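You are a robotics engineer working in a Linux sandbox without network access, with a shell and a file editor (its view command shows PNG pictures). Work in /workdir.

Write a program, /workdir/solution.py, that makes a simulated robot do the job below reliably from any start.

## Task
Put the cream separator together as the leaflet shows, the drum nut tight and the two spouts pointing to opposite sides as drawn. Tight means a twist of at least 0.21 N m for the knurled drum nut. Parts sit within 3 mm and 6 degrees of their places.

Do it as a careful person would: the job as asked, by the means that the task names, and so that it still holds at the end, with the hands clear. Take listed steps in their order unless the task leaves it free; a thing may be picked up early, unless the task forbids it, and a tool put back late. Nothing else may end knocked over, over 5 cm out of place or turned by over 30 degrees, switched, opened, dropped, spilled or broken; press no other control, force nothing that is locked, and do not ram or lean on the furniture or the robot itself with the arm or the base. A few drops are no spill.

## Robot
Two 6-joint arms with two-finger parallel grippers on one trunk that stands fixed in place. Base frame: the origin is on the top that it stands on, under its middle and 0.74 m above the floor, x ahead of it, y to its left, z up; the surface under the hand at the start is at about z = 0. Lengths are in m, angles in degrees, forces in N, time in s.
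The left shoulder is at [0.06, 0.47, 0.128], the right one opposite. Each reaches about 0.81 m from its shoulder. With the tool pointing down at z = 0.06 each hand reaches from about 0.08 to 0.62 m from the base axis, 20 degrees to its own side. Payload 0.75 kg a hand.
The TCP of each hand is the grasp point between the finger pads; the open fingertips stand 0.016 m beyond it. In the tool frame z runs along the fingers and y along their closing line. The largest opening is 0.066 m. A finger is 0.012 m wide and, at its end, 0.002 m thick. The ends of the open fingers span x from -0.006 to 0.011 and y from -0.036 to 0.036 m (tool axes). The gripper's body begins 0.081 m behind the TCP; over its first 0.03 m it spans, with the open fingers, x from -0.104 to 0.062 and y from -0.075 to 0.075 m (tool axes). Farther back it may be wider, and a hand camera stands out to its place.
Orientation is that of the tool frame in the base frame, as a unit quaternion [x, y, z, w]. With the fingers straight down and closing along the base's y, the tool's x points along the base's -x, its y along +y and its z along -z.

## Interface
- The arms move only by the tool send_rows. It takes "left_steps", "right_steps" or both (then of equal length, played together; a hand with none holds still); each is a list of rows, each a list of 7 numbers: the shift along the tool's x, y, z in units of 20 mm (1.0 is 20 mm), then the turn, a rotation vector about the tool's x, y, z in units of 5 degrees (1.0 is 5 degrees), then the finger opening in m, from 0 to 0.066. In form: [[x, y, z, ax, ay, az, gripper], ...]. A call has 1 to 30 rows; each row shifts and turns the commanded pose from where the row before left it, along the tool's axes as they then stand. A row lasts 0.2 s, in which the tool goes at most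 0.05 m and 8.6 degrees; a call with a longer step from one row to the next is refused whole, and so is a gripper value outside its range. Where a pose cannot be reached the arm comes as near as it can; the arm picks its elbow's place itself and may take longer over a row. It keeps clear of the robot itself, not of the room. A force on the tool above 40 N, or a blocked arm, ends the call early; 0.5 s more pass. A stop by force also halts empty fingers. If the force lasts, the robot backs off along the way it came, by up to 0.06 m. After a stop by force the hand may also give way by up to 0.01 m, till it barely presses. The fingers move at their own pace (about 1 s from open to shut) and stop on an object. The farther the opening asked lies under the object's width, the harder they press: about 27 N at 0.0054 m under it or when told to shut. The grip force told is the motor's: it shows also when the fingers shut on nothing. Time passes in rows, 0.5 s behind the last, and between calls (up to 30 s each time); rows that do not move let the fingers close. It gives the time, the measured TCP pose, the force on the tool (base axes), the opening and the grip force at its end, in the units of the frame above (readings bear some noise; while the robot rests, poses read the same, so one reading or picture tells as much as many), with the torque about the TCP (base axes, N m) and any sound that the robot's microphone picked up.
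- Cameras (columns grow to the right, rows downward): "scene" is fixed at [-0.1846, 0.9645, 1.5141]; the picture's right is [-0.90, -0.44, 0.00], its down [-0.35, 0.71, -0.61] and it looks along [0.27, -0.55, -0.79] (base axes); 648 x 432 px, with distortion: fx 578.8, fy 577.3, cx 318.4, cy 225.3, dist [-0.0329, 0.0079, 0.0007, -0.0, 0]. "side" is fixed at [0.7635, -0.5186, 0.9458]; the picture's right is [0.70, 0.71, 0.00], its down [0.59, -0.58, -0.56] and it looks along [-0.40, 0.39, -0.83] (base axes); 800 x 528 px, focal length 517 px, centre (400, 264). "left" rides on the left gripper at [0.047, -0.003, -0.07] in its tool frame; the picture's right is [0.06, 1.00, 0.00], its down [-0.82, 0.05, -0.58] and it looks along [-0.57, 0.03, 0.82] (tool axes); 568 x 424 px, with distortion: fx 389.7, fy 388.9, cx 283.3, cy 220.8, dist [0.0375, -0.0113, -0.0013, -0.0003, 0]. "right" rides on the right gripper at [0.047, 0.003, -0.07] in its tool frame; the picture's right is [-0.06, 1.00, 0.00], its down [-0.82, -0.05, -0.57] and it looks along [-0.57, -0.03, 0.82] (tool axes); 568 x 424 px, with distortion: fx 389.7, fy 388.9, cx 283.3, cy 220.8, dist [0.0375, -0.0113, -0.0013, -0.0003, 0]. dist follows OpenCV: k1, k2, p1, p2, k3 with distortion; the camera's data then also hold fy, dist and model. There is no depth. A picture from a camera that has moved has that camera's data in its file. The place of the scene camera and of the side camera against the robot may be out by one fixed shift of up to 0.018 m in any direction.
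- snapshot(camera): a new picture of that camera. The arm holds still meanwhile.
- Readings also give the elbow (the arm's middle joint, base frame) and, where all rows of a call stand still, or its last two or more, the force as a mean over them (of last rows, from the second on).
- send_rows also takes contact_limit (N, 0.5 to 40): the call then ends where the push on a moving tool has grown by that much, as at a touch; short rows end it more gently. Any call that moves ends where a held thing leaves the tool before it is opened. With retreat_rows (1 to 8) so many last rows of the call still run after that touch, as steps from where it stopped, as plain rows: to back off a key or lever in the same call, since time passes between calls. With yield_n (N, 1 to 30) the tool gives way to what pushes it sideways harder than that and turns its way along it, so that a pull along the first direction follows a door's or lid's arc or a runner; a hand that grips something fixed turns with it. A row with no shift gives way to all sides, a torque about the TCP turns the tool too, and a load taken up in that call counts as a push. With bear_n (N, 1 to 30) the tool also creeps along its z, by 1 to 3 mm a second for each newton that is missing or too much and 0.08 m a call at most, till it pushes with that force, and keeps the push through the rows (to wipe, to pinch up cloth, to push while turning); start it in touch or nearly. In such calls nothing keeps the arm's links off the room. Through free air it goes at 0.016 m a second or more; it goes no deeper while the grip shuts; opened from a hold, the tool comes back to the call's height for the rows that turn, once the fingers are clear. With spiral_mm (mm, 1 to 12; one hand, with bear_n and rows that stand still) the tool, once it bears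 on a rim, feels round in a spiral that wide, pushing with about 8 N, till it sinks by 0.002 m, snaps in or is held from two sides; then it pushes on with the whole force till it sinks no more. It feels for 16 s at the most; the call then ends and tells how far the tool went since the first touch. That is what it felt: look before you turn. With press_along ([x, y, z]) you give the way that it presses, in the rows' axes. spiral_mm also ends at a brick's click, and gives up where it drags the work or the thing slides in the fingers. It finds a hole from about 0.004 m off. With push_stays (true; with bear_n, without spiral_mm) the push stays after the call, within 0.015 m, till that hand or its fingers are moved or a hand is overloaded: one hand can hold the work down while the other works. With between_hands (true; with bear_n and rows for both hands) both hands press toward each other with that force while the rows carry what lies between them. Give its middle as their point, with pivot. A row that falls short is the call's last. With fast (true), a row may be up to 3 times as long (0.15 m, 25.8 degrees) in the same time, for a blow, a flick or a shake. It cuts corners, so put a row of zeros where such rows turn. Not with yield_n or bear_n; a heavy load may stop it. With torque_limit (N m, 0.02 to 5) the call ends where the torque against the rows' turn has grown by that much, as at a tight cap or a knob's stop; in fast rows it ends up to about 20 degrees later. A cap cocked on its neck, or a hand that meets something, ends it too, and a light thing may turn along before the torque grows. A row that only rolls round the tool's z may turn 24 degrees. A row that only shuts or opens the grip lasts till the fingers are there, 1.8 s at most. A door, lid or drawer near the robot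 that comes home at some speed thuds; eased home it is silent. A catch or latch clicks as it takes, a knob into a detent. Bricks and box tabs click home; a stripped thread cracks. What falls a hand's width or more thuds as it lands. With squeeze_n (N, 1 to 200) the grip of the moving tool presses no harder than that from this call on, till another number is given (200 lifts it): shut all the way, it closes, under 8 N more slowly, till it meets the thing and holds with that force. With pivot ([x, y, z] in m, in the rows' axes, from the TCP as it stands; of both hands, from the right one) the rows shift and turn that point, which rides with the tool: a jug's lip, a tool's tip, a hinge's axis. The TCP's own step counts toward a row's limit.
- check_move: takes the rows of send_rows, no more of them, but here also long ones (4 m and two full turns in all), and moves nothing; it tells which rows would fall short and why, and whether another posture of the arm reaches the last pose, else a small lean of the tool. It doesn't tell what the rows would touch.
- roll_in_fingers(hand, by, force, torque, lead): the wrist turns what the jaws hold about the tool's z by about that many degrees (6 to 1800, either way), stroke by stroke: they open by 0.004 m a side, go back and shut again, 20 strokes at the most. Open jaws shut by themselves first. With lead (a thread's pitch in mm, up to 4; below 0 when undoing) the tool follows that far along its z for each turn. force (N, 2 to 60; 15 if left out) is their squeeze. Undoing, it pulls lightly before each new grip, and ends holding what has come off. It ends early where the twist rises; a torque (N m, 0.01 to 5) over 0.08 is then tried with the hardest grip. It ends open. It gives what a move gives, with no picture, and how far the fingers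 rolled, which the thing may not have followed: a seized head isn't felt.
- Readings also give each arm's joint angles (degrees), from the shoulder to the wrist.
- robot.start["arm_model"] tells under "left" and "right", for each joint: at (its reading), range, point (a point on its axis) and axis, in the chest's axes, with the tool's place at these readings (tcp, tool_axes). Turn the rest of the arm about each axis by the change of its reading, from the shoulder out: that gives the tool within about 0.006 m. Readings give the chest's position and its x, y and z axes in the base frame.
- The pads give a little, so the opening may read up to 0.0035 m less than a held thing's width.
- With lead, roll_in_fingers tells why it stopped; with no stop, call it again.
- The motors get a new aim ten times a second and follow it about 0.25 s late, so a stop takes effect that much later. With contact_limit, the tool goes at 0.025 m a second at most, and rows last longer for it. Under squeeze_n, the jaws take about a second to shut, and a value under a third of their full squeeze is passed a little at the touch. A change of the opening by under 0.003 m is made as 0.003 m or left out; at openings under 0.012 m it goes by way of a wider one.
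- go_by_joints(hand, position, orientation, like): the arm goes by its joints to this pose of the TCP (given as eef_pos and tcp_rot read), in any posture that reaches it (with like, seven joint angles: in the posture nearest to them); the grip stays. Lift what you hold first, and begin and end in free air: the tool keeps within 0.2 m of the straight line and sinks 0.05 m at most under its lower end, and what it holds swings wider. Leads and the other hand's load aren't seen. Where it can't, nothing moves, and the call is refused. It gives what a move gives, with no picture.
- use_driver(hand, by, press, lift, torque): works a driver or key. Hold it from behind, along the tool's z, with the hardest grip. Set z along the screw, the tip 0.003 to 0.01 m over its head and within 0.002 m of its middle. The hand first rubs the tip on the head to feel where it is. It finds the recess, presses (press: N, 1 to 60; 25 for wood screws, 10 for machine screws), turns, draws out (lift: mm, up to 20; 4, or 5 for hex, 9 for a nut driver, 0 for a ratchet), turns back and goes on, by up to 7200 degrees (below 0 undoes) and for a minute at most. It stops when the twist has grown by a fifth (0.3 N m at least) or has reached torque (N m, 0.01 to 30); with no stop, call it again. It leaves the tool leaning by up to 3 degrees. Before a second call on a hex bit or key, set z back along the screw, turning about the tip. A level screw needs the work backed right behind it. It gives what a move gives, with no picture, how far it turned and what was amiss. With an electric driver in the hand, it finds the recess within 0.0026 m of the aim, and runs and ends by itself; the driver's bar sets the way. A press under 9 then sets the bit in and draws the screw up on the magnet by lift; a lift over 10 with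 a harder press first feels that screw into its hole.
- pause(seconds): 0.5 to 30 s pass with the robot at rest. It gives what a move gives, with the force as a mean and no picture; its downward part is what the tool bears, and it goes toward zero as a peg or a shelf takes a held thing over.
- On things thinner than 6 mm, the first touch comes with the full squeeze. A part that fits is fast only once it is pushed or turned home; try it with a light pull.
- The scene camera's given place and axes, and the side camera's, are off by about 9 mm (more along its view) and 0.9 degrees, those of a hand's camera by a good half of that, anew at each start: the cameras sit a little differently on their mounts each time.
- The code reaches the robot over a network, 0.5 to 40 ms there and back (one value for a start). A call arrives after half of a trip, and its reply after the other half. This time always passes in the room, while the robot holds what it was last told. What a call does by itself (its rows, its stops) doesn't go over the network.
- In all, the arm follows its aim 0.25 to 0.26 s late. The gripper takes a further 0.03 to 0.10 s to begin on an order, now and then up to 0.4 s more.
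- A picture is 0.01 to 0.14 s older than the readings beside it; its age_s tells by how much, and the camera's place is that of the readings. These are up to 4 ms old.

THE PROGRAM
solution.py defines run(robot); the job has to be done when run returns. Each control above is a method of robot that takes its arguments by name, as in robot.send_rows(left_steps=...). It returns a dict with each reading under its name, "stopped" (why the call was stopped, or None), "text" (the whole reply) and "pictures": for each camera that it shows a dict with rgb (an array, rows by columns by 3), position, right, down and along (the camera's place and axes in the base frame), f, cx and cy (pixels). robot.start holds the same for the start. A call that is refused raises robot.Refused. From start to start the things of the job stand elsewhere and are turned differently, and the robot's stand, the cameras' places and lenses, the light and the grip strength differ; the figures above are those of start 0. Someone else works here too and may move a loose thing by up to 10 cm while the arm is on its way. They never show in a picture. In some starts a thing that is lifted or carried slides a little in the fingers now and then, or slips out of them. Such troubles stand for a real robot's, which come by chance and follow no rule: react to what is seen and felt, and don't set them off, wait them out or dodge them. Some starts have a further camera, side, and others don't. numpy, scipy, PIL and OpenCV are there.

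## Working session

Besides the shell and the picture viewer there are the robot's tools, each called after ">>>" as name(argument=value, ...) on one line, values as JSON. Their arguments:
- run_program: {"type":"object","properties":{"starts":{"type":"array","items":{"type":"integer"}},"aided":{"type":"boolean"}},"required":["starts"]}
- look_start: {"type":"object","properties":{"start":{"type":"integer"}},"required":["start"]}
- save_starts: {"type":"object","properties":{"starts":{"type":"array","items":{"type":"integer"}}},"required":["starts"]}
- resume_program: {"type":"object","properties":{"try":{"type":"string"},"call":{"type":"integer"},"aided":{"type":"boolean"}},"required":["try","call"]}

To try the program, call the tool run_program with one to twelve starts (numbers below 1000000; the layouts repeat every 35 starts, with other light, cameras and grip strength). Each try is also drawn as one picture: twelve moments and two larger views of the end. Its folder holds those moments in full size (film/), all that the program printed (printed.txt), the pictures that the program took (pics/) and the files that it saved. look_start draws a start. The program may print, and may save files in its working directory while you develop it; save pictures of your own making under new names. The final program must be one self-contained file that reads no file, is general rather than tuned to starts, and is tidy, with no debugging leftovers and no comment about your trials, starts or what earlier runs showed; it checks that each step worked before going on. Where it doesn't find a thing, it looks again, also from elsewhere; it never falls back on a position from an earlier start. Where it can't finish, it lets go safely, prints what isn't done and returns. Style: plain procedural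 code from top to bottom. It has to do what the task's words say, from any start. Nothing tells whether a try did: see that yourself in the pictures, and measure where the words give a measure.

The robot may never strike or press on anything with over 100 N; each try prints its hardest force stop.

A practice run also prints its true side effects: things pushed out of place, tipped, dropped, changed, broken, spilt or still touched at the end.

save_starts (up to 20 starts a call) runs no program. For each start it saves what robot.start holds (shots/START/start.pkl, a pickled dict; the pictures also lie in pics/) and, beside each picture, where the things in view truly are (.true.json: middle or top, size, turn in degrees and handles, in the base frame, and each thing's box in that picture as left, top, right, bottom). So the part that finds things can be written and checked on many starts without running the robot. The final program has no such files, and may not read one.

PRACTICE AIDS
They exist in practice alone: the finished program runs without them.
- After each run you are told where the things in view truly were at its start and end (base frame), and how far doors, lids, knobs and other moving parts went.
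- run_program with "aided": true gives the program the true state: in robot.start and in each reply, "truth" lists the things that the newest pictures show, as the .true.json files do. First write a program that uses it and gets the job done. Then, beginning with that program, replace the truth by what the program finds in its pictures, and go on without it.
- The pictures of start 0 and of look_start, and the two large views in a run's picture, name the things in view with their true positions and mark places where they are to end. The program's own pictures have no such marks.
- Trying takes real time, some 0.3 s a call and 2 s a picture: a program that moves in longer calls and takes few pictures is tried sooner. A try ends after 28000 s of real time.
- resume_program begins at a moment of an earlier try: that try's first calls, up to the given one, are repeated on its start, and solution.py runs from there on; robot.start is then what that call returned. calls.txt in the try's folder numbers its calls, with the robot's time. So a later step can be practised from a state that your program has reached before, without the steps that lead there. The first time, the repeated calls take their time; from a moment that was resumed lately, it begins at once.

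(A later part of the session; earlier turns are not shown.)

```bash
cd /workdir; cat src/10_head.py src/20_shapes.py
```

```text
"""Puts the cream separator together.

All parts are found and measured by fitting their outlines in the pictures of the hand cameras.
The same fits calibrate the arms. Lengths are in mm and angles in radians unless a name or a
comment says otherwise; a pose is a 4 x 4 matrix.
"""
import re
from types import SimpleNamespace as Record

import cv2
import numpy as np
from scipy.spatial.transform import Rotation

DEG = np.pi / 180
X, Y, Z = np.eye(3)
HANDS = ("left", "right")


class Mishap(Exception):
    """Something did not go as meant; the step in hand is begun again."""


# ---------------------------------------------------------------------------------------------
# Poses and kinematics

SHOULDER = {"left": np.array([60.0, 470.0, 128.0]), "right": np.array([60.0, -470.0, 128.0])}
JOINT_SIGNS = {"left": np.array([-1, 1, 1, -1, 1, -1]), "right": np.ones(6)}
UPPER_ARM = np.array([60.0, 0.0, 300.0])
FOREARM = 300.0
WRIST_TO_TOOL = 199.7
JOINT_RANGE = np.array([[-170, -100, 16, -165, 12, -170], [170, 67, 172, 165, 123, 170]]) * DEG


def frame(position=(0, 0, 0), rotation=np.eye(3)):
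    pose = np.eye(4)
    pose[:3, :3], pose[:3, 3] = rotation, position
    return pose


def turn(vector):
    """The rotation matrix of a rotation vector."""
    return cv2.Rodrigues(np.array(vector, float))[0]


def turn_between(start, end):
    """The rotation vector, in outer axes, that takes one pose's axes to another's."""
    return Rotation.from_matrix(end[:3, :3] @ start[:3, :3].T).as_rotvec()


def moved(pose, shift=(0, 0, 0), spin=(0, 0, 0)):
    """The pose shifted, and turned about its own origin, both in outer axes."""
    return frame(pose[:3, 3] + shift, turn(spin) @ pose[:3, :3])


def raised(pose, height):
    return moved(pose, height * Z)


def turned_about(pose, centre, spin):
    return frame(centre, turn(spin)) @ frame(-centre) @ pose


def carry(pose, points):
    return points @ pose[:3, :3].T + pose[:3, 3]


def local(pose, points):
    return (points - pose[:3, 3]) @ pose[:3, :3]


def invert(pose):
    return np.linalg.inv(pose)


def length(vectors):
    return np.linalg.norm(vectors, axis=-1)


def unit(vectors):
    return vectors / np.maximum(length(vectors), 1e-12)[..., None]


def wrap(angle):
    return (angle + np.pi) % (2 * np.pi) - np.pi


def yaw_of(pose):
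    return np.arctan2(pose[1, 0] - pose[0, 1], pose[0, 0] + pose[1, 1])


def lean_of(pose):
    return np.arccos(np.clip(pose[2, 2], -1, 1))


def pointing(yaw, tilt):
    """Tool axes with a level closing line and the fingers tilted from straight down toward yaw."""
    return turn(yaw * Z) @ turn((np.pi - tilt) * Y)


def grid(*axes):
    return np.stack(np.meshgrid(*axes, indexing="ij"), -1).reshape(-1, len(axes)).astype(float)


def span(half, step):
    count = int(round(half / step))
    return np.arange(-count, count + 1) * step


def chain(hand, q):
    """The tool's pose at these joint angles, each joint's axis, and a point on each axis."""
    waist = turn(q[0] * Z)
    upper = waist @ turn(q[1] * Y)
    fore = upper @ turn(q[2] * Y)
    rolled = fore @ turn(q[3] * Z)
    tool = rolled @ turn(q[4] * Y) @ turn(q[5] * Z)
    shoulder = SHOULDER[hand]
    elbow = shoulder + upper @ UPPER_ARM
    wrist = elbow + FOREARM * fore[:, 2]
    axes = np.array([Z, waist[:, 1], waist[:, 1], fore[:, 2], rolled[:, 1], tool[:, 2]])
    points = np.array([shoulder, shoulder, elbow, wrist, wrist, wrist])
    return frame(wrist + WRIST_TO_TOOL * tool[:, 2], tool), axes, points


def unchain(hand, pose):
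    """The joint angles for a tool pose, elbow up; None where the arm is too short."""
    wrist = pose[:3, 3] - WRIST_TO_TOOL * pose[:3, 2] - SHOULDER[hand]
    upper, crook = length(UPPER_ARM), np.arctan2(UPPER_ARM[0], UPPER_ARM[2])
    cosine = (wrist @ wrist - upper ** 2 - FOREARM ** 2) / (2 * upper * FOREARM)
    if abs(cosine) > 1:
        return None
    bend = np.arccos(cosine)
    waist = np.arctan2(wrist[1], wrist[0])
    rise = (np.arctan2(length(wrist[:2]), wrist[2])
            - np.arctan2(FOREARM * np.sin(bend), upper + FOREARM * cosine))
    rest = (turn(waist * Z) @ turn((rise + bend) * Y)).T @ pose[:3, :3]
    return np.array([waist, rise - crook, bend + crook, np.arctan2(rest[1, 2], rest[0, 2]),
                     np.arccos(np.clip(rest[2, 2], -1, 1)), np.arctan2(rest[2, 1], -rest[2, 0])])


def true_joints(arm):
    return arm.read + arm.offsets


def tool_pose(arm, q=None):
    """Where the tool truly is, by the arm's calibration."""
    return arm.stand @ chain(arm.hand, true_joints(arm) if q is None else q)[0]


def joints_for(arm, pose):
    """The true joint angles that put the tool at this pose; None if they are out of range."""
    q = unchain(arm.hand, invert(arm.stand) @ pose)
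    return q if q is not None and joint_room(arm, q) > 0 else None


def joint_room(arm, q):
    """How far the nearest joint is from the end of its range."""
    read = q - arm.offsets
    return min((read - JOINT_RANGE[0]).min(), (JOINT_RANGE[1] - read).min(), q[2] - 24 * DEG, read[2] - 22 * DEG)


def read_pose(reading, hand):
    return frame(1000 * np.array(reading[hand + "_eef_pos"]),
                 Rotation.from_quat(reading[hand + "_tcp_rot"]).as_matrix())


def read_joints(reading, hand):
    """The joint readings, made finer with the help of the pose reading."""
    q = np.array(reading[hand + "_joint angles"])[[0, 1, 3, 4, 5, 6]] * DEG * JOINT_SIGNS[hand]
    pose, axes, points = chain(hand, q)
    told = read_pose(reading, hand)
    rows = np.vstack([np.cross(axes, pose[:3, 3] - points).T, axes.T * 900, np.eye(6) * 1200])
    gaps = np.r_[told[:3, 3] - pose[:3, 3], turn_between(pose, told) * 900, np.zeros(6)]
    return q + np.linalg.lstsq(rows * np.r_[[10] * 3, [1] * 9][:, None],
                               gaps * np.r_[[10] * 3, [1] * 9], rcond=None)[0]


# ---------------------------------------------------------------------------------------------
# Shapes: a profile (radius, height) that is turned about the z axis, or straight edges

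def shape(colour, profile=(), faint=(), edges=(), box=None, rest=0.0):
    """faint: profile corners that make no edge in a picture; box: the low and high corner of
    what stands out from the profile; rest: the height at which it is laid out."""
    profile = np.array(profile, float).reshape(-1, 2)
    radius, height = profile.max(0, initial=0)
    return Record(colour=colour, profile=profile, faint=faint, rest=rest, radius=radius, height=height,
                  edges=np.array(edges, float).reshape(-1, 2, 3), distances=None,
                  box=None if box is None else np.array(box, float))


def polyline(*corners):
    return list(zip(corners, corners[1:]))


def mirrored(edges):
    return edges + [[(x, -y, z) for x, y, z in edge] for edge in edges]


def arc(radius, height, start, end, centre=(0, 0)):
    return polyline(*[(centre[0] + radius * np.cos(angle), centre[1] + radius * np.sin(angle), height)
                      for angle in np.linspace(start, end, 7) * DEG])


def finger_corners(opening):
    """The outline of the finger on the tool's +y side, as its hand's camera sees it."""
    corners = np.array([[15.0, 15.1, -15], [8.8, 1.55, 16.1], [8.8, 0.05, 16.1], [-1.0, -0.1, 15.9],
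                        [-17.85, 4.6, -30]])
    return corners + Y * opening / 2


SHAPES = {
    "base": shape("red", [(72, 0), (72, 5.5), (70.1, 7.9), (62, 7.9), (53.05, 64.9), (46.6, 64.9),
                          (46.7, 70), (45, 72), (41.9, 72), (42.1, 64.8), (14.1, 65), (14.15, 67),
                          (0, 67)], faint=(7, 10)),
    "bottom": shape("white", [(15, 0), (15, 15), (32, 15), (32.15, 21), (26, 21), (26.1, 23.7),
                              (7, 24), (7, 87), (5.9, 88.5), (5.6, 99), (5, 100), (0, 100)]),
    "seal": shape("black", [(29.85, 0.25), (29.85, 3.8), (26.2, 3.8), (26.2, 0.25), (29.85, 0.25)],
                  faint=(4,), rest=16),
    "distributor": shape("white", [(25, 0), (25.1, 1.8), (13.4, 15.4), (10, 15.3), (10.1, 53.1),
                                   (9.5, 54), (7.1, 54), (7.2, 0)], faint=(5,)),
    "disc": shape("white", [(25.5, 0), (25.55, 1.2), (13.85, 14.8), (10.4, 14.8), (10.4, 13.5), (24, 0.1)],
                  faint=(4, 5), rest=21),
    "top disc": shape("yellow", [(25.4, 0), (25.45, 1.0), (13.7, 14.2), (13.8, 22.9), (10.3, 22.9),
                                 (10.4, 14), (24, 0.1)], faint=(5, 6), rest=21),
    "hood": shape("white", [(31.1, 0), (31.1, 37), (18, 52.1), (18.1, 62.1), (7.15, 62.1), (7.2, 58)],
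                  faint=(5,)),
    "nut": shape("yellow", [(16, 0), (16.05, 13.95), (6, 14), (6, 0)]),
    "skim spout": shape("blue", [(51.1, 0), (51.1, 59.9), (46.9, 60), (46.6, 65.1), (45.1, 67), (43.3, 66.9),
                                 (43.5, 55.5), (46.9, 55), (47, 38.7), (35.8, 38.5), (36, 35.5)],
                        box=[(50, -9, 26), (117, 9, 49)]),
    "cream spout": shape("yellow", [(51.1, 0), (51.15, 45.8), (47, 46), (46.6, 51.2), (45.1, 53),
                                    (43.3, 52.8), (43.5, 41.4), (46.9, 41), (47.1, 24.3), (36, 21.4),
                                    (36.2, 19)], faint=(10,), box=[(50, -9, 10), (117, 9, 35)]),
    "chamber": shape("white", [(51, 0), (51.05, 38.2), (46.85, 38), (47, 12.2), (24.3, 12), (24.5, 19.6),
                               (21.6, 19.4), (22, 12), (0, 12)]),
    "float": shape("orange", [(20, 0), (20.1, 9.6), (7.8, 9.6), (8, 22.9), (0, 23)]),
    "bowl": shape("white", [(46.5, 0), (46.5, 8), (86, 35.5), (86, 72.3), (82.3, 72.3), (82.3, 35.6),
                            (48, 10.1), (11, 10.2), (11, 28), (6, 28), (6, 10)], faint=(10,)),
    "tap": shape("black", [(5.1, 0), (5.2, 59), (10.9, 59.1), (11, 80), (9.8, 81.4), (0, 81.4)], faint=(4,)),
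    "holder": shape("white", [(26, 0), (26.1, 5.3), (10.9, 7), (11.1, 27.6), (6.1, 27.6), (6, 5)], faint=(5,)),
    "peg": shape("blue", [(14, 0), (14, 22), (10, 36), (0, 36)]),
    "seal stand": shape("white", [(50, 0), (50, 6), (40, 16), (0, 16)]),
    "arm foot": shape("black", [(110, 0), (110, 20), (60, 20), (60, 150), (0, 150)]),
    "pole": shape("black", [(52, 0), (52, 90), (25, 90), (25, 600), (0, 600)]),
    "leaflet": shape("white", box=[(0, -212, 0), (170, 212, 305)]),
}

# Edges that tell how a thing is turned about its axis
LEAFLET_LEAN = turn(27 * DEG * Y)
MARKS = {
    "base": mirrored(arc(3.8, 11, 0, 360, (47.1, 47.1)) + arc(3.8, 11, 0, 360, (-47.1, 47.1))),
    "skim spout": mirrored([[(53, y, 48), (115, y, 38)] for y in (6.3, 8.9)]),
    "cream spout": mirrored([[(53, y, 34), (115, y, 22)] for y in (6.3, 8.9)]),
    "seal": mirrored([[(-33, y, 0), (33, y, 0)] for y in (14.5, 21.7)]
                     + polyline((-36, 0, -10), (-36, 40, -10), (36, 40, -10), (36, 0, -10))),
    "leaflet": mirrored(polyline((0, 0, 2), (0, 210, 2), LEAFLET_LEAN @ (0, 210, 290))),
}
```

```bash
cd /workdir; cat src/30_vision.py src/35_room.py
```

```text
# ---------------------------------------------------------------------------------------------
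# Fitting shapes in pictures

def make_view(picture):
    rgb = picture["rgb"]
    told = frame(1000 * np.array(picture["position"]), Rotation.from_matrix(
        np.array([picture["right"], picture["down"], picture["along"]]).T).as_matrix())
    return Record(rgb=rgb, told=told, pose=told, directions=None, colours=None, adjusted=False,
                  image=cv2.GaussianBlur(np.sqrt(rgb.astype(np.float32) + 4) * 8, (0, 0), 0.6),
                  focal=np.array([picture["f"], picture.get("fy", picture["f"])]),
                  centre=np.array([picture["cx"], picture["cy"]]),
                  lens=np.array(picture.get("dist", np.zeros(5))),
                  size=np.array(rgb.shape[1::-1]), covered=np.zeros(rgb.shape[:2], np.uint8))


def project(view, points):
    seen = local(view.pose, points)
    depth = np.maximum(seen[..., 2], 1.0)
    x, y = np.clip(seen[..., 0] / depth, -9, 9), np.clip(seen[..., 1] / depth, -9, 9)
    k1, k2, p1, p2, k3 = view.lens
    r2 = np.minimum(x * x + y * y, 1.5)
    gain = 1 + r2 * (k1 + r2 * (k2 + r2 * k3))
    return view.centre + view.focal * np.stack([x * gain + 2 * p1 * x * y + p2 * (r2 + 2 * x * x),
                                                y * gain + 2 * p2 * x * y + p1 * (r2 + 2 * y * y)], -1)


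def pixel_motion(view, points):
    """For each point, the 2 x 3 matrix that tells how its pixel moves when it does."""
    seen = local(view.pose, points)
    slope = seen[:, :2] / seen[:, 2:]
    axes = view.pose[:3, :3].T
    return (axes[:2] - slope[:, :, None] * axes[2]) * (view.focal / seen[:, 2:])[:, :, None]


def pixels_on_level(view, pixels, height):
    """Where the rays of these pixels meet a level plane."""
    rays = np.c_[(pixels - view.centre) / view.focal, np.ones(len(pixels))] @ view.pose[:3, :3].T
    eye = view.pose[:3, 3]
    return eye + rays * ((height - eye[2]) / np.minimum(rays[:, 2], -1e-3))[:, None]


def in_sight(view, pixels, border=4):
    inside = ((pixels > border) & (pixels < view.size - 1 - border)).all(-1)
    column, row = pixels[inside].astype(int).T
    inside[inside] = view.covered[row, column] == 0
    return inside


def hidden_by(profile, points, eye):
    """Which points a turned profile hides from the eye; all in the profile's own frame."""
    rays = unit(eye - points)
    rays[np.abs(rays[:, 2]) < 1e-4, 2] = 1e-4
    (r, z), (dr, dz) = profile[:-1].T, np.diff(profile, axis=0).T
    t0, t1 = (z - points[:, 2:]) / rays[:, 2:], dz / rays[:, 2:]
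    x0, y0 = points[:, :1] + t0 * rays[:, :1], points[:, 1:2] + t0 * rays[:, 1:2]
    x1, y1 = t1 * rays[:, :1], t1 * rays[:, 1:2]
    a, b, c = x1 * x1 + y1 * y1 - dr * dr + 1e-30, x0 * x1 + y0 * y1 - r * dr, x0 * x0 + y0 * y0 - r * r
    square = b * b - a * c
    root = np.sqrt(np.maximum(square, 0))
    hit = np.zeros(square.shape, bool)
    for s in ((root - b) / a, (-root - b) / a):
        hit |= (square > 0) & (s >= 0) & (s <= 1) & (t0 + s * t1 > 0.5)
    return hit.any(1)


def outline(form, eye, spacing):
    """Points on the edges that a shape shows to the eye, and their tangents, in its own frame."""
    points, tangents = [], []
    reach, bearing = max(length(eye[:2]), 1e-6), np.arctan2(eye[1], eye[0])
    for index, (r, z) in enumerate(form.profile):
        if r > 0 and index not in form.faint:
            count = int(np.clip(2 * np.pi * r / spacing, 10, 120))
            angles = bearing + (np.arange(count) + 0.5) * 2 * np.pi / count
            cos, sin = np.cos(angles), np.sin(angles)
            points.append(np.stack([r * cos, r * sin, np.full(count, z)], 1))
            tangents.append(np.stack([-sin, cos, np.zeros(count)], 1))
    lines = list(form.edges)
    for (r0, z0), (r1, z1) in zip(form.profile, form.profile[1:]):
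        if z1 - z0 > 2.5:
            cosine = (r0 + (r1 - r0) * (eye[2] - z0) / (z1 - z0)) / reach
            for angle in bearing + np.array([-1, 1]) * np.arccos(cosine) if abs(cosine) < 1 else ():
                side = np.array([np.cos(angle), np.sin(angle), 0])
                lines.append((r0 * side + z0 * Z, r1 * side + z1 * Z))
    for start, end in lines:
        along, ray = end - start, unit(eye - start)
        count = int(np.clip(length(along - ray * (along @ ray)) / spacing, 1, 60))
        points.append(start + along * ((np.arange(count) + 0.5) / count)[:, None])
        tangents.append(np.tile(unit(along), (count, 1)))
    points, tangents = np.vstack(points), np.vstack(tangents)
    shown = ~hidden_by(form.profile, points, eye) if len(form.profile) else slice(None)
    return points[shown], tangents[shown]


def unhidden(points, eye, others):
    """Which points no other thing hides from the eye."""
    shown = np.ones(len(points), bool)
    rays = eye - points
    for other in others:
        form = other.shape
        offset = carry(other.pose, Z * form.height / 2) - points
        along = np.clip((offset * rays).sum(1) / (rays * rays).sum(1), 0, 1)
        near = shown & (length(offset - along[:, None] * rays) < np.hypot(form.radius, form.height / 2))
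        if near.any() and len(form.profile):
            shown[near] = ~hidden_by(form.profile, local(other.pose, points[near]), local(other.pose, eye))
    return shown


def visible_edges(view, form, pose, others=(), pixel_step=3.0):
    """Edge points of a shape that the picture should show, their normals in the picture, and the
    share of its outline that they make up."""
    eye = view.pose[:3, 3]
    spacing = pixel_step * length(carry(pose, Z * form.height / 2) - eye) / view.focal[0]
    points, tangents = outline(form, local(pose, eye), spacing)
    total = max(len(points), 1)
    points, tangents = carry(pose, points), tangents @ pose[:3, :3].T
    keep = in_sight(view, project(view, points)) & (local(view.pose, points)[:, 2] > 10)
    keep[keep] = unhidden(points[keep], eye, others)
    points, tangents = points[keep], tangents[keep]
    along = unit(project(view, points + 0.1 * tangents) - project(view, points))
    return points, along[:, ::-1] * [1, -1], len(points) / total


def direction_maps(view):
    """For each of twelve directions, how clearly each pixel lies on an edge across it."""
    if view.directions is None:
        gx, gy = cv2.Sobel(view.image, -1, 1, 0, scale=0.125), cv2.Sobel(view.image, -1, 0, 1, scale=0.125)
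        xx, xy, yy = (cv2.transform(product, np.ones((1, 3))) for product in (gx * gx, gx * gy, gy * gy))
        power = xx + yy
        strength = power / (power + 0.5 * cv2.GaussianBlur(power, (0, 0), 2.5) + 2) * (view.covered == 0)
        angle = (np.arctan2(2 * xy, xx - yy) * (128 / np.pi)).round().astype(int).astype(np.uint8)
        maps = []
        for index in range(12):
            table = (255 * np.cos(np.pi * (np.arange(256) / 256 - index / 12)) ** 8).astype(np.float32)
            maps.append(cv2.GaussianBlur(strength * cv2.LUT(angle, table), (0, 0), 1.1).astype(np.uint8))
        view.directions = np.stack(maps)
        view.directions[:, [0, -1]] = view.directions[:, :, [0, -1]] = 0
    return view.directions


def colour_maps(view):
    """Which pixels have each of the parts' colours, against the grey of the table."""
    if view.colours is None:
        rgb = cv2.GaussianBlur(view.rgb, (0, 0), 0.8) + np.float32(6)
        sample = rgb[::6, ::6][view.covered[::6, ::6] == 0]
        tint = sample.max(1) / sample.min(1)
        grey = np.median(sample[tint < max(1.35, np.quantile(tint, 0.2))], axis=0)
        r, g, b = cv2.split(rgb / grey)
        view.colours = {"red": (r > 1.45 * g) & (g < 1.3 * b), "orange": (r > 1.3 * g) & (g > 1.2 * b),
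                        "yellow": (g > 1.25 * b) & (r > 0.9 * g) & (r < 1.55 * g), "blue": b > 1.3 * r}
        plain = ~np.any(list(view.colours.values()), axis=0)
        view.colours.update(black=plain & (g < 0.7), white=plain & (g > 0.5))
    return view.colours


def colour_share(view, form, fit):
    """The share of a fit's edges that have the shape's colour on one side at least."""
    sides = [np.clip(fit.pixels + k * fit.normals + 0.5, 0, view.size - 1).astype(int) for k in (-2, 2)]
    mask = colour_maps(view)[form.colour]
    return np.mean(np.any([mask[side[:, 1], side[:, 0]] for side in sides], axis=0))


def edge_scores(view, points, normals, shifts):
    """For each shift of the points, how well they lie on edges of the picture (0 to 1)."""
    maps = direction_maps(view)
    layers = np.round(np.arctan2(normals[:, 1], normals[:, 0]) * 12 / np.pi).astype(np.int32) % 12
    start, motion = project(view, points) + 0.5, pixel_motion(view, points)
    column, row = (np.clip((shifts @ motion[:, k].T + start[:, k]).astype(np.int32), 0, view.size[k] - 1)
                   for k in (0, 1))
    return maps.ravel()[(layers * view.size[1] + row) * view.size[0] + column].mean(1) / 255


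def best_pose(view, form, poses, shifts, others=()):
    """The best of these poses, each tried with all these shifts, and its score."""
    best, top = poses[0], 0.0
    for pose in poses:
        points, normals, _ = visible_edges(view, form, pose, others, 6.0)
        if len(points) >= 10:
            every = len(points) // 100 + 1
            scores = edge_scores(view, points[::every], normals[::every], shifts)
            if scores.max() > top:
                best, top = moved(pose, shifts[scores.argmax()]), scores.max()
    return best, top


def sight_shifts(view, pose, across, along):
    """A grid of shifts across and along the line of sight, about a pixel and a half apart."""
    ray = pose[:3, 3] - view.pose[:3, 3]
    step = max(1.5 * length(ray) / view.focal[0], across / 14)
    side = unit(np.cross(ray, view.pose[:3, 1]))
    axes = np.array([side, np.cross(unit(ray), side), unit(ray)])
    return grid(span(across, step), span(across, step), span(along, 4 * step)) @ axes


def find_edges(view, pixels, normals, width):
    """For each pixel, the offset along its normal to the most likely edge, and that edge's strength."""
    offsets = span(np.ceil(2.5 * width) + 1, 0.5)
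    line = pixels[:, None] + offsets[:, None] * normals[:, None]
    beside = (normals[:, ::-1] * [1, -1])[:, None]
    colours = sum(cv2.remap(view.image, (line + k * beside).astype(np.float32), None, cv2.INTER_LINEAR,
                            borderMode=cv2.BORDER_REPLICATE) for k in (-1, 0, 1)) / 3
    change = length(colours[:, 2:] - colours[:, :-2])
    before, middle, after = change[:, :-2], change[:, 1:-1], change[:, 2:]
    offsets = offsets[2:-2]
    merit = ((middle >= after) & (middle > before)) * np.sqrt(middle) * np.exp(-0.5 * (offsets / width) ** 2)
    pick = np.arange(len(pixels)), merit.argmax(1)
    a, b, c = before[pick], middle[pick], after[pick]
    fine = np.clip(0.25 * (a - c) / np.minimum(a - 2 * b + c, -1e-6), -0.5, 0.5)
    return offsets[pick[1]] + fine, b * (merit[pick] > 0)


def spread(shift, spin):
    """The covariance of a pose that is unsure by so much along and about each axis."""
    return np.diag(np.r_[np.ones(3) * shift, np.ones(3) * spin] ** 2)


def fit_pose(view, form, pose, others=(), slack=spread(3.0, 2 * DEG), widths=(2.0, 1.5, 1.0, 1.0),
             expected=None):
    """Draws a shape's pose onto the picture's edges, held near the expected pose by its slack.
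    Gives None if too little of it is in sight."""
    start = pose if expected is None else expected
    stiffness = np.linalg.inv(slack)
    for index, width in enumerate(widths):
        if index % 2 == 0:
            points, normals, share = visible_edges(view, form, pose, others)
            if len(points) < 20:
                return None
            own = local(pose, points)
        points = carry(pose, own)
        offsets, strength = find_edges(view, project(view, points), normals, width)
        weights = 2 * np.clip((strength - 2) / 8, 0, 1) / (1 + (offsets / (0.7 * width)) ** 2) ** 2
        shift = np.einsum("ni,nij->nj", normals, pixel_motion(view, points))
        rows = np.c_[shift, np.cross(points - pose[:3, 3], shift)]
        information, pull = rows.T @ (rows * weights[:, None]), rows.T @ (weights * offsets)
        back = np.r_[start[:3, 3] - pose[:3, 3], turn_between(pose, start)]
        step = np.linalg.solve(information + stiffness, pull + stiffness @ back)
        pose = moved(pose, step[:3], step[3:])
    rest = np.linalg.solve(information + stiffness / 30, pull - information @ step)
    return Record(pose=pose, unbiased=moved(pose, rest[:3], rest[3:]), information=information,
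                  share=share, pixels=project(view, carry(pose, own)), normals=normals,
                  quality=np.mean((np.abs(offsets - rows @ step) < 0.8) & (strength > 3)))


# ---------------------------------------------------------------------------------------------
# Keeping clear of things

TIPS = np.array([3.9, 0.0, 16.0])      # the middle between the fingertips, in the tool's frame
FAR = 40.0                             # wider gaps all count the same
HAND_BOXES = np.array([[(-22, -76, -108), (24, 76, -81)], [(24, -12, -92), (64, 12, -66)],
                       [(-106, -32, -145), (-22, 32, -83)], [(-40, -35, -230), (35, 35, -108)]], float)


def box_points(box, step=16):
    points = grid(*[np.linspace(low, high, int((high - low) / step) + 2) for low, high in box.T])
    return points[((points == box[0]) | (points == box[1])).any(1)]


def hand_points(opening, tips=True):
    """Points all over the hand, in the tool's frame."""
    points = [box_points(box) for box in HAND_BOXES]
    for back in (0, 6) * tips + (12, 18, 25, 33, 42, 52, 62, 74, 86):
        flare = min(back, 60)
        across = np.linspace(-1 - 0.37 * flare, 8.8 + 0.2 * flare + 10 * (back > 50), 3 + back // 25)
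        faces = opening / 2 + np.array([0.1 * flare, 1.5 + 0.433 * flare])
        points.append(grid(across, np.r_[faces, -faces], [TIPS[2] - back]))
    return np.vstack(points)


def shape_points(form):
    """Points all over a shape, in its own frame."""
    points = [] if form.box is None else [box_points(form.box, 12)]
    for start, end in zip(form.profile, form.profile[1:]):
        for r, z in np.linspace(start, end, int(length(end - start) / 15) + 1, endpoint=False):
            angles = np.linspace(0, 2 * np.pi, int(r / 2.2) + 5)
            points.append(np.c_[r * np.cos(angles), r * np.sin(angles), np.full(len(angles), z)])
    return np.vstack(points)


def load_points(arm):
    """Points all over the hand and what it holds."""
    points = hand_points(arm.width if arm.held else max(arm.opening, arm.width))
    return np.vstack([points, carry(arm.hold, shape_points(arm.held.shape))]) if arm.held else points


def gaps_to(thing, points):
    """How far each point is from a thing."""
    form, own = thing.shape, local(thing.pose, points)
    gaps = np.full(points.shape[:-1], FAR)
    if len(form.profile):
        if form.distances is None:
            corners = np.vstack([form.profile, [form.profile[-1, 0], form.profile[0, 1]]]) + [0, FAR]
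            free = np.ones((int(2 * (form.height + 2 * FAR)), int(2 * (form.radius + FAR))), np.uint8)
            cv2.fillPoly(free, [np.round(2 * corners).astype(np.int32)], 0)
            form.distances = cv2.distanceTransform(free, cv2.DIST_L2, 5) / 2
        rows, columns = form.distances.shape
        gaps = form.distances[np.clip(2 * (own[..., 2] + FAR) + 0.5, 0, rows - 1).astype(int),
                              np.minimum(2 * np.hypot(own[..., 0], own[..., 1]) + 0.5, columns - 1).astype(int)]
    if form.box is not None:
        gaps = np.minimum(gaps, length(own - np.clip(own, *form.box)))
    return gaps


def present(w, *but):
    return [thing for thing in w.things if thing.state != "gone" and not any(thing is other for other in but)]


def room(w, arm, path, cloud, *but):
    """For each of these joint angles, the narrowest gap between the arm and what is around it."""
    points = []
    for q in path:
        tool, axes, joints = chain(arm.hand, q)
        sides = 35 * np.array([axes[2], np.cross(axes[2], axes[3])])
        forearm = np.linspace(joints[2], joints[3], 11)[:, None] + np.vstack([sides, -sides])
        points.append(carry(arm.stand, np.vstack([carry(tool, cloud), forearm.reshape(-1, 3)])))
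    points = np.array(points)
    low, high = points.min((0, 1)), points.max((0, 1))
    gaps = np.minimum(points[..., 2].min(1) - w.floor, FAR)
    for thing in present(w, arm.held, *but) + w.fixtures:
        form = thing.shape
        middle = carry(thing.pose, Z * form.height / 2)
        if form.box is not None or (length(middle - np.clip(middle, low, high))
                                    < np.hypot(form.radius, form.height / 2) + FAR):
            gaps = np.minimum(gaps, gaps_to(thing, points).min(1))
    return gaps
```

```bash
cd /workdir; cat src/40_motion.py src/50_model.py
```

```text
# ---------------------------------------------------------------------------------------------
# Moving the soft arms

WIDE = 66.0
SAG = np.array([0, -0.22, -0.11, -1.0, -0.7, 0]) * DEG        # per N m of weight on the joint
FRICTION = np.array([0.17, 0.49, 0.82, 0.16, 0.33, 0.23]) * DEG
FRICTION_PER_LOAD = np.array([0, 0.1, -0.09, 0, 0, 0]) * DEG
LEAST_MOVE = np.array([0.05, 0.06, 0.06, 0.1, 0.08, 0.1]) * DEG   # a joint sticks on anything less
ROW_SHIFT, ROW_TURN = 48.0, 8.3 * DEG
MARGIN = 20.0                                                 # the gap that is kept on the way


def make_arm(hand):
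    return Record(hand=hand, read=None, width=WIDE, opening=WIDE, command=None, lost=True,
                  trail=np.zeros((2, 6)), errors=np.zeros(17), offsets=np.zeros(6), stand=np.eye(4),
                  told_mount=None, seen_mount=None, mount=None, mount_quality=-1.0, blank=None,
                  held=None, hold=None)


def take_reading(w, reading):
    for hand, arm in w.arms.items():
        arm.read = read_joints(reading, hand)
        arm.width = 1000 * reading[hand + "_gripper_width"]
    return reading


def trailing(arm, q):
    """How far each joint's aim has to be ahead of the joint to move it backward and forward."""
    pose, axes, points = chain(arm.hand, q)
    shoulder, elbow, wrist = points[1:4]
    centres = np.array([(shoulder + elbow) / 2, (elbow + wrist) / 2, wrist + 80 * pose[:3, 2]])
    masses = np.array([0.8, 0.7, 0.8]) * (np.arange(3) >= np.array([[3], [0], [1], [2], [2], [3]]))
    levers = np.einsum("jm,jmk->jk", masses, centres - points[:, None]) / 1000
    load = (np.cross(levers, -9.81 * Z) * axes).sum(1)
    friction = FRICTION + FRICTION_PER_LOAD * np.abs(load)
    return SAG * load + np.array([-friction, friction]) + arm.trail


def renew_aim(w, arm):
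    """In free air, sets the arm's aim outright, since after a stop it is known only roughly."""
    try:
        take_reading(w, w.robot.go_by_joints(
            hand=arm.hand, position=(arm.command[:3, 3] / 1000).tolist(),
            orientation=Rotation.from_matrix(arm.command[:3, :3]).as_quat().tolist()))
        arm.lost = False
    except w.robot.Refused:
        pass


def send_poses(w, arm, poses, **options):
    """Sends the arm's aim through these poses. Tells whether a limit that was asked for stopped it."""
    rows, aims = [], [arm.command]
    for pose in poses:
        shift, spin = pose[:3, 3] - aims[-1][:3, 3], turn_between(aims[-1], pose)
        count = int(max(length(shift) / ROW_SHIFT, length(spin) / ROW_TURN)) + 1
        for _ in range(count):
            axes = aims[-1][:3, :3]
            rows.append(np.r_[shift @ axes / 20 / count, spin @ axes / (5 * DEG) / count,
                              arm.opening / 1000].round(9).tolist())
            aims.append(moved(aims[-1], shift / count, spin / count))
    for first in range(0, len(rows), 30):
        reading = take_reading(w, w.robot.send_rows(**{arm.hand + "_steps": rows[first:first + 30]}, **options))
        if reading["stopped"]:
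            arm.command, arm.lost = read_pose(reading, arm.hand), True
            if "row's line" in reading["stopped"]:
                row = min(first + int(re.search(r"row (\d+)", reading["stopped"])[1]), len(rows))
                way = unit(aims[row][:3, 3] - aims[max(row - 2, 0)][:3, 3])
                arm.command = moved(aims[row], way * (way @ (arm.command[:3, 3] - aims[row][:3, 3])))
            if "as was asked" not in reading["stopped"]:
                raise Mishap(reading["stopped"])
            return True
    arm.command = aims[-1]
    return False


def drive(w, arm, path, free=True, **options):
    """Takes the arm through these true joint angles, aiming ahead by what each joint trails.
    In free air it learns from where the arm ends. Tells whether a limit stopped it."""
    before, anchor, side, aims = arm.read, arm.read, np.zeros(6), []
    for q in path:
        goal = q - arm.offsets
        going = np.abs(goal - anchor) > LEAST_MOVE
        side, anchor = np.where(going, np.sign(goal - anchor), side), np.where(going, goal, anchor)
        back, forth = trailing(arm, goal)
        aims.append(goal + (forth + back) / 2 + side * (forth - back) / 2)
    stopped = send_poses(w, arm, [chain(arm.hand, aim)[0] for aim in aims + aims[-1:]], **options)
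    if free and not stopped and not arm.lost:
        miss = np.clip(goal - arm.read, -DEG, DEG) * np.abs(side)
        far = np.abs(goal - before).max() > 10 * DEG
        arm.trail += np.where([side < 0, side > 0], 0.6, 0.3 if far else 0.0) * miss
    return stopped


def set_fingers(w, arm, opening, squeeze=200):
    arm.opening = opening
    send_poses(w, arm, [arm.command], squeeze_n=squeeze)


def eased(count):
    """Shares of a way for so many rows, with a soft start and end."""
    speeds = np.minimum(np.minimum(np.arange(count) + 0.7, np.arange(count)[::-1] + 0.35), 2)
    return np.cumsum(speeds) / speeds.sum()


def joint_path(arm, start, end):
    """Joint angles from start to end, moving all joints evenly."""
    poses = [tool_pose(arm, q) for q in np.linspace(start, end, 4)]
    far = sum(max(length(b[:3, 3] - a[:3, 3]) / 36, length(turn_between(a, b)) / (7.4 * DEG))
              for a, b in zip(poses, poses[1:]))
    return [start + (end - start) * share for share in eased(int(far + 2.5))]


def straight_path(arm, start, end, pace):
    """Joint angles along the straight line between two tool poses, at so many mm a row."""
    shift, spin = end[:3, 3] - start[:3, 3], turn_between(start, end)
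    far = max(length(shift) / pace, length(spin) / (5 * DEG))
    path = [joints_for(arm, moved(start, shift * share, spin * share)) for share in eased(int(far + 2.2))]
    if any(q is None for q in path):
        raise Mishap("a place is out of reach")
    return path


def glide(w, arm, pose, pace=12.0, free=True, **options):
    """Moves the tool straight to a pose."""
    return drive(w, arm, straight_path(arm, tool_pose(arm), pose, pace), free, **options)


def run_up(arm, pose, point, height):
    """A pose above this one from which all joints come to it in motion, so that none sticks.
    The given point of the tool comes straight down."""
    centre = carry(pose, point)
    outward = unit((centre - SHOULDER[arm.hand]) * [1, 1, 0])
    return raised(turned_about(pose, centre, 1.2 * DEG * outward), height)


def settle(w, arm, pose, point, across, up, tries=5):
    """Comes down to a pose again and again, until a point of the tool is near enough to its place."""
    for attempt in range(tries):
        miss = carry(pose, point) - carry(tool_pose(arm), point)
        if length(miss[:2]) < across * (1 + 0.12 * attempt) and abs(miss[2]) < up:
            return
        start = run_up(arm, pose, point, 9)
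        drive(w, arm, straight_path(arm, tool_pose(arm), start, 12) + straight_path(arm, start, pose, 3.5))


def lifted(arm, q, height, reach):
    """Joint angles with the tool at least this high and the wrist at most this far out."""
    pose = chain(arm.hand, q)[0]
    pose[2, 3] = max(pose[2, 3], height)
    wrist = pose[:3, 3] - WRIST_TO_TOOL * pose[:3, 2] - SHOULDER[arm.hand]
    reach = min(reach, np.sqrt(max(588 ** 2 - wrist[2] ** 2, 100)))
    pose[:2, 3] -= unit(wrist[:2]) * max(length(wrist[:2]) - reach, 0)
    q = unchain(arm.hand, pose)
    return np.clip(q, *(JOINT_RANGE + arm.offsets + np.array([[3], [-3]]) * DEG))


def travel(w, arm, pose):
    """Takes the tool to a pose by the shortest way that keeps clear of everything."""
    if arm.lost:
        renew_aim(w, arm)
    start, goal, cloud = true_joints(arm), joints_for(arm, pose), load_points(arm)
    if goal is None:
        raise Mishap("a place is out of reach")
    ways = [[start, goal]]
    for height, reach in grid((110, 160, 210, 260, 320, 380), (600, 400, 280)):
        up, over = lifted(arm, start, height, 600), lifted(arm, goal, height, 600)
        inner = [lifted(arm, q, height, reach) for q in (start, goal)]
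        ways += [[start, inner[0], goal], [start, inner[1], goal], [start, *inner, goal],
                 [start, up, *inner, over, goal]]
    paths = [[q for a, b in zip(way, way[1:]) if np.abs(b - a).max() > 0.5 * DEG or b is goal
              for q in joint_path(arm, a, b)] for way in ways]
    ends, best = room(w, arm, [start, goal], cloud), (-np.inf, None)
    for path in sorted(paths, key=len):
        places = np.array([tool_pose(arm, q)[:3, 3] for q in [start] + path])
        wanted = np.minimum(0.7 * ends[0] + 0.2 * length(places[1:] - places[0]),
                            0.7 * ends[1] + 0.2 * length(places[1:] - places[-1]))
        share = (room(w, arm, path, cloud) / np.clip(wanted, 1, MARGIN)).min()
        best = max(best, (share, path), key=lambda entry: entry[0])
        if share >= 1:
            break
    if best[0] < 0.4:
        raise Mishap("there is no clear way")
    drive(w, arm, best[1])


def around_shoulder(arm, bearing, reach, height, yaw=0.0, tilt=0.0):
    return frame(SHOULDER[arm.hand] * [1, 1, 0] + turn(bearing * Z) @ [reach, 0, height],
                 pointing(bearing + yaw, tilt))


def park(w, arm):
    travel(w, arm, around_shoulder(arm, 0, 260, 260))


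def take_turn(w, arm):
    """Makes this the arm that works; the other one waits at its own side."""
    if w.working is not None and w.working is not arm:
        park(w, w.working)
    w.working = arm
    return arm


# ---------------------------------------------------------------------------------------------
# Calibrating the arms on what their cameras see

ERROR_SIZES = np.r_[[3 * DEG] * 6, [4.0] * 3, [0.4 * DEG] * 2, [0.3] * 3, [0.2 * DEG] * 3]
PLAY = np.array([0.06, 0.06, 0.08, 0.1, 0.1, 0.1]) * DEG      # what a joint differs from view to view


def find_mount(arm, picture):
    """Measures where the hand's camera sits, from the open fingers in its picture."""
    view = make_view(picture)
    if arm.told_mount is None:
        arm.told_mount = invert(chain(arm.hand, arm.read)[0]) @ view.told
    view.pose = arm.told_mount
    fingers = shape("black", edges=mirrored(polyline(*finger_corners(arm.width))))
    pose, _ = best_pose(view, fingers, [frame(shift) for shift in grid(*[span(16, 8)] * 3)],
                        grid(*[span(4.2, 0.6)] * 3))
    fit = fit_pose(view, fingers, pose, slack=spread(5.0, 0.4 * DEG), widths=(2, 2, 1.5, 1, 1, 1))
    if fit.quality > arm.mount_quality:
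        arm.seen_mount = arm.mount = invert(fit.pose) @ arm.told_mount
        arm.mount_quality = fit.quality
        arm.blank = Record(focal=view.focal, centre=view.centre, lens=view.lens, size=view.size,
                           covered=finger_cover(view, arm))


def finger_cover(view, arm):
    """The pixels that the hand's own fingers cover."""
    bare = Record(**{**vars(view), "pose": arm.mount})
    corners = finger_corners(arm.width)
    flare = corners[0] + [[0, 60, -40], [3, 60, -14], [3, 6.3, -14]]
    root = corners[-1] + np.array([[-9, 2.5, -24], [0, 60, -24]])
    cover = np.zeros(view.rgb.shape[:2], np.uint8)
    for side in (1, -1):
        pixels = project(bare, np.vstack([flare, corners, root]) * [1, side, 1])
        cv2.fillPoly(cover, [pixels.round().astype(np.int32)], 1)
    return cv2.dilate(cover, cv2.getStructuringElement(cv2.MORPH_ELLIPSE, (9, 9)))


def hand_view(arm, picture):
    view = make_view(picture)
    view.arm, view.q = arm, unchain(arm.hand, view.told @ invert(arm.told_mount))
    view.play, view.sightings = np.zeros(6), []
    view.pose, view.covered = camera_pose(view)[0], finger_cover(view, arm)
    return view


def camera_pose(view):
    """Where the camera was by the calibration, and its twist for each of the arm's errors."""
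    arm = view.arm
    tool, axes, points = chain(arm.hand, view.q + arm.errors[:6] + view.play)
    tool = arm.stand @ tool
    camera = tool @ arm.mount
    turns = np.vstack([axes @ arm.stand[:3, :3].T, X, Y, tool[:3, :3].T])
    pivots = np.vstack([carry(arm.stand, points), [SHOULDER[arm.hand]] * 2, [camera[:3, 3]] * 3])
    twists = np.zeros((17, 6))
    twists[np.r_[:6, 9:11, 14:17]] = np.c_[np.cross(pivots, turns), turns]
    twists[6:9, :3], twists[11:14, :3] = np.eye(3), tool[:3, :3].T
    return camera, twists


def add_sighting(view, thing, fit):
    """Keeps a fit as a measurement in the camera's axes, no surer than shapes are known."""
    ray = fit.pose[:3, 3] - view.pose[:3, 3]
    floor = spread(0.1 + 0.0004 * length(ray), 0.25 * DEG)
    floor[:3, :3] += np.outer(ray, ray) * 0.004 ** 2
    weight = np.linalg.solve(np.eye(6) + fit.information @ floor, fit.information)
    axes = np.kron(np.eye(2), view.pose[:3, :3])
    view.sightings.append(Record(thing=thing, pose=invert(view.pose) @ fit.unbiased,
                                 weight=axes.T @ weight @ axes, trust=1.0))


def calibrate(w, rounds=2):
    """Adjusts the arms' errors and the places of the things that were seen standing."""
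    views = [view for view in w.views if view.sightings]
    things = list({id(s.thing): s.thing for view in views for s in view.sightings}.values())
    column = {id(thing): 34 + 2 * index for index, thing in enumerate(things)}
    size = 34 + 2 * len(things)
    prior = np.r_[ERROR_SIZES, ERROR_SIZES, [300.0] * (size - 34)] ** -2
    for _ in range(rounds):
        matrix, pull, plays = np.diag(prior), np.zeros(size), []
        pull[:34] = -prior[:34] * np.r_[w.arms["left"].errors, w.arms["right"].errors]
        for view in views:
            view.pose, twists = camera_pose(view)
            axes = np.kron(np.eye(2), view.pose[:3, :3])
            used = np.r_[17 * HANDS.index(view.arm.hand) + np.arange(17),
                         [column[id(s.thing)] + k for s in view.sightings for k in (0, 1)]]
            block, force = np.zeros((len(used),) * 2), np.zeros(len(used))
            for index, sighting in enumerate(view.sightings):
                pose = view.pose @ sighting.pose
                gap = np.r_[sighting.thing.pose[:3, 3] - pose[:3, 3], pose[1, 2], -pose[0, 2], 0]
                rows = np.zeros((len(used), 6))
                rows[:17] = twists
                rows[:17, :3] += np.cross(twists[:, 3:], pose[:3, 3])
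                rows[17 + 2 * index:19 + 2 * index, :2] = -np.eye(2)
                weight = axes @ sighting.weight @ axes.T
                if view.adjusted:
                    sighting.trust = 1 / (1 + gap @ weight @ gap / 16)
                weighted = rows @ weight * sighting.trust
                block, force = block + weighted @ rows.T, force + weighted @ gap
            play = np.linalg.solve(block[:6, :6] + np.diag(PLAY ** -2),
                                   np.c_[force[:6] - view.play / PLAY ** 2, block[:6]])
            matrix[np.ix_(used, used)] += block - block[:, :6] @ play[:, 1:]
            pull[used] += force - block[:, :6] @ play[:, 0]
            plays.append((used, play))
        spreads = np.linalg.inv(matrix)
        step = spreads @ pull
        for view, (used, play) in zip(views, plays):
            view.play, view.adjusted = view.play + play[:, 0] - play[:, 1:] @ step[used], True
        for thing in things:
            thing.pose[:2, 3] += step[column[id(thing)]:][:2]
        for index, arm in enumerate(w.arms.values()):
            own = slice(17 * index, 17 * index + 17)
            errors = arm.errors = arm.errors + step[own]
            shoulder = frame(SHOULDER[arm.hand])
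            arm.stand = moved(shoulder, errors[6:9], np.r_[errors[9:11], 0]) @ invert(shoulder)
            arm.mount = moved(arm.seen_mount, errors[11:14], errors[14:17])
    w.spreads, w.columns = spreads, column
    for view in w.views:
        view.pose = camera_pose(view)[0]
        view.arm.offsets = view.arm.errors[:6] + view.play


def doubt(w, view, thing):
    """How far a thing may be from where a view should show it, by what the calibration knows."""
    twists = camera_pose(view)[1]
    rows = np.zeros((len(w.spreads), 3))
    rows[17 * HANDS.index(view.arm.hand):][:17] = twists[:, :3] + np.cross(twists[:, 3:], thing.pose[:3, 3])
    if id(thing) in w.columns:
        rows[w.columns[id(thing)]:][:2, :2] = -np.eye(2)
    return 2 + 2.5 * np.sqrt(np.linalg.eigvalsh(rows.T @ w.spreads @ rows).max())
```

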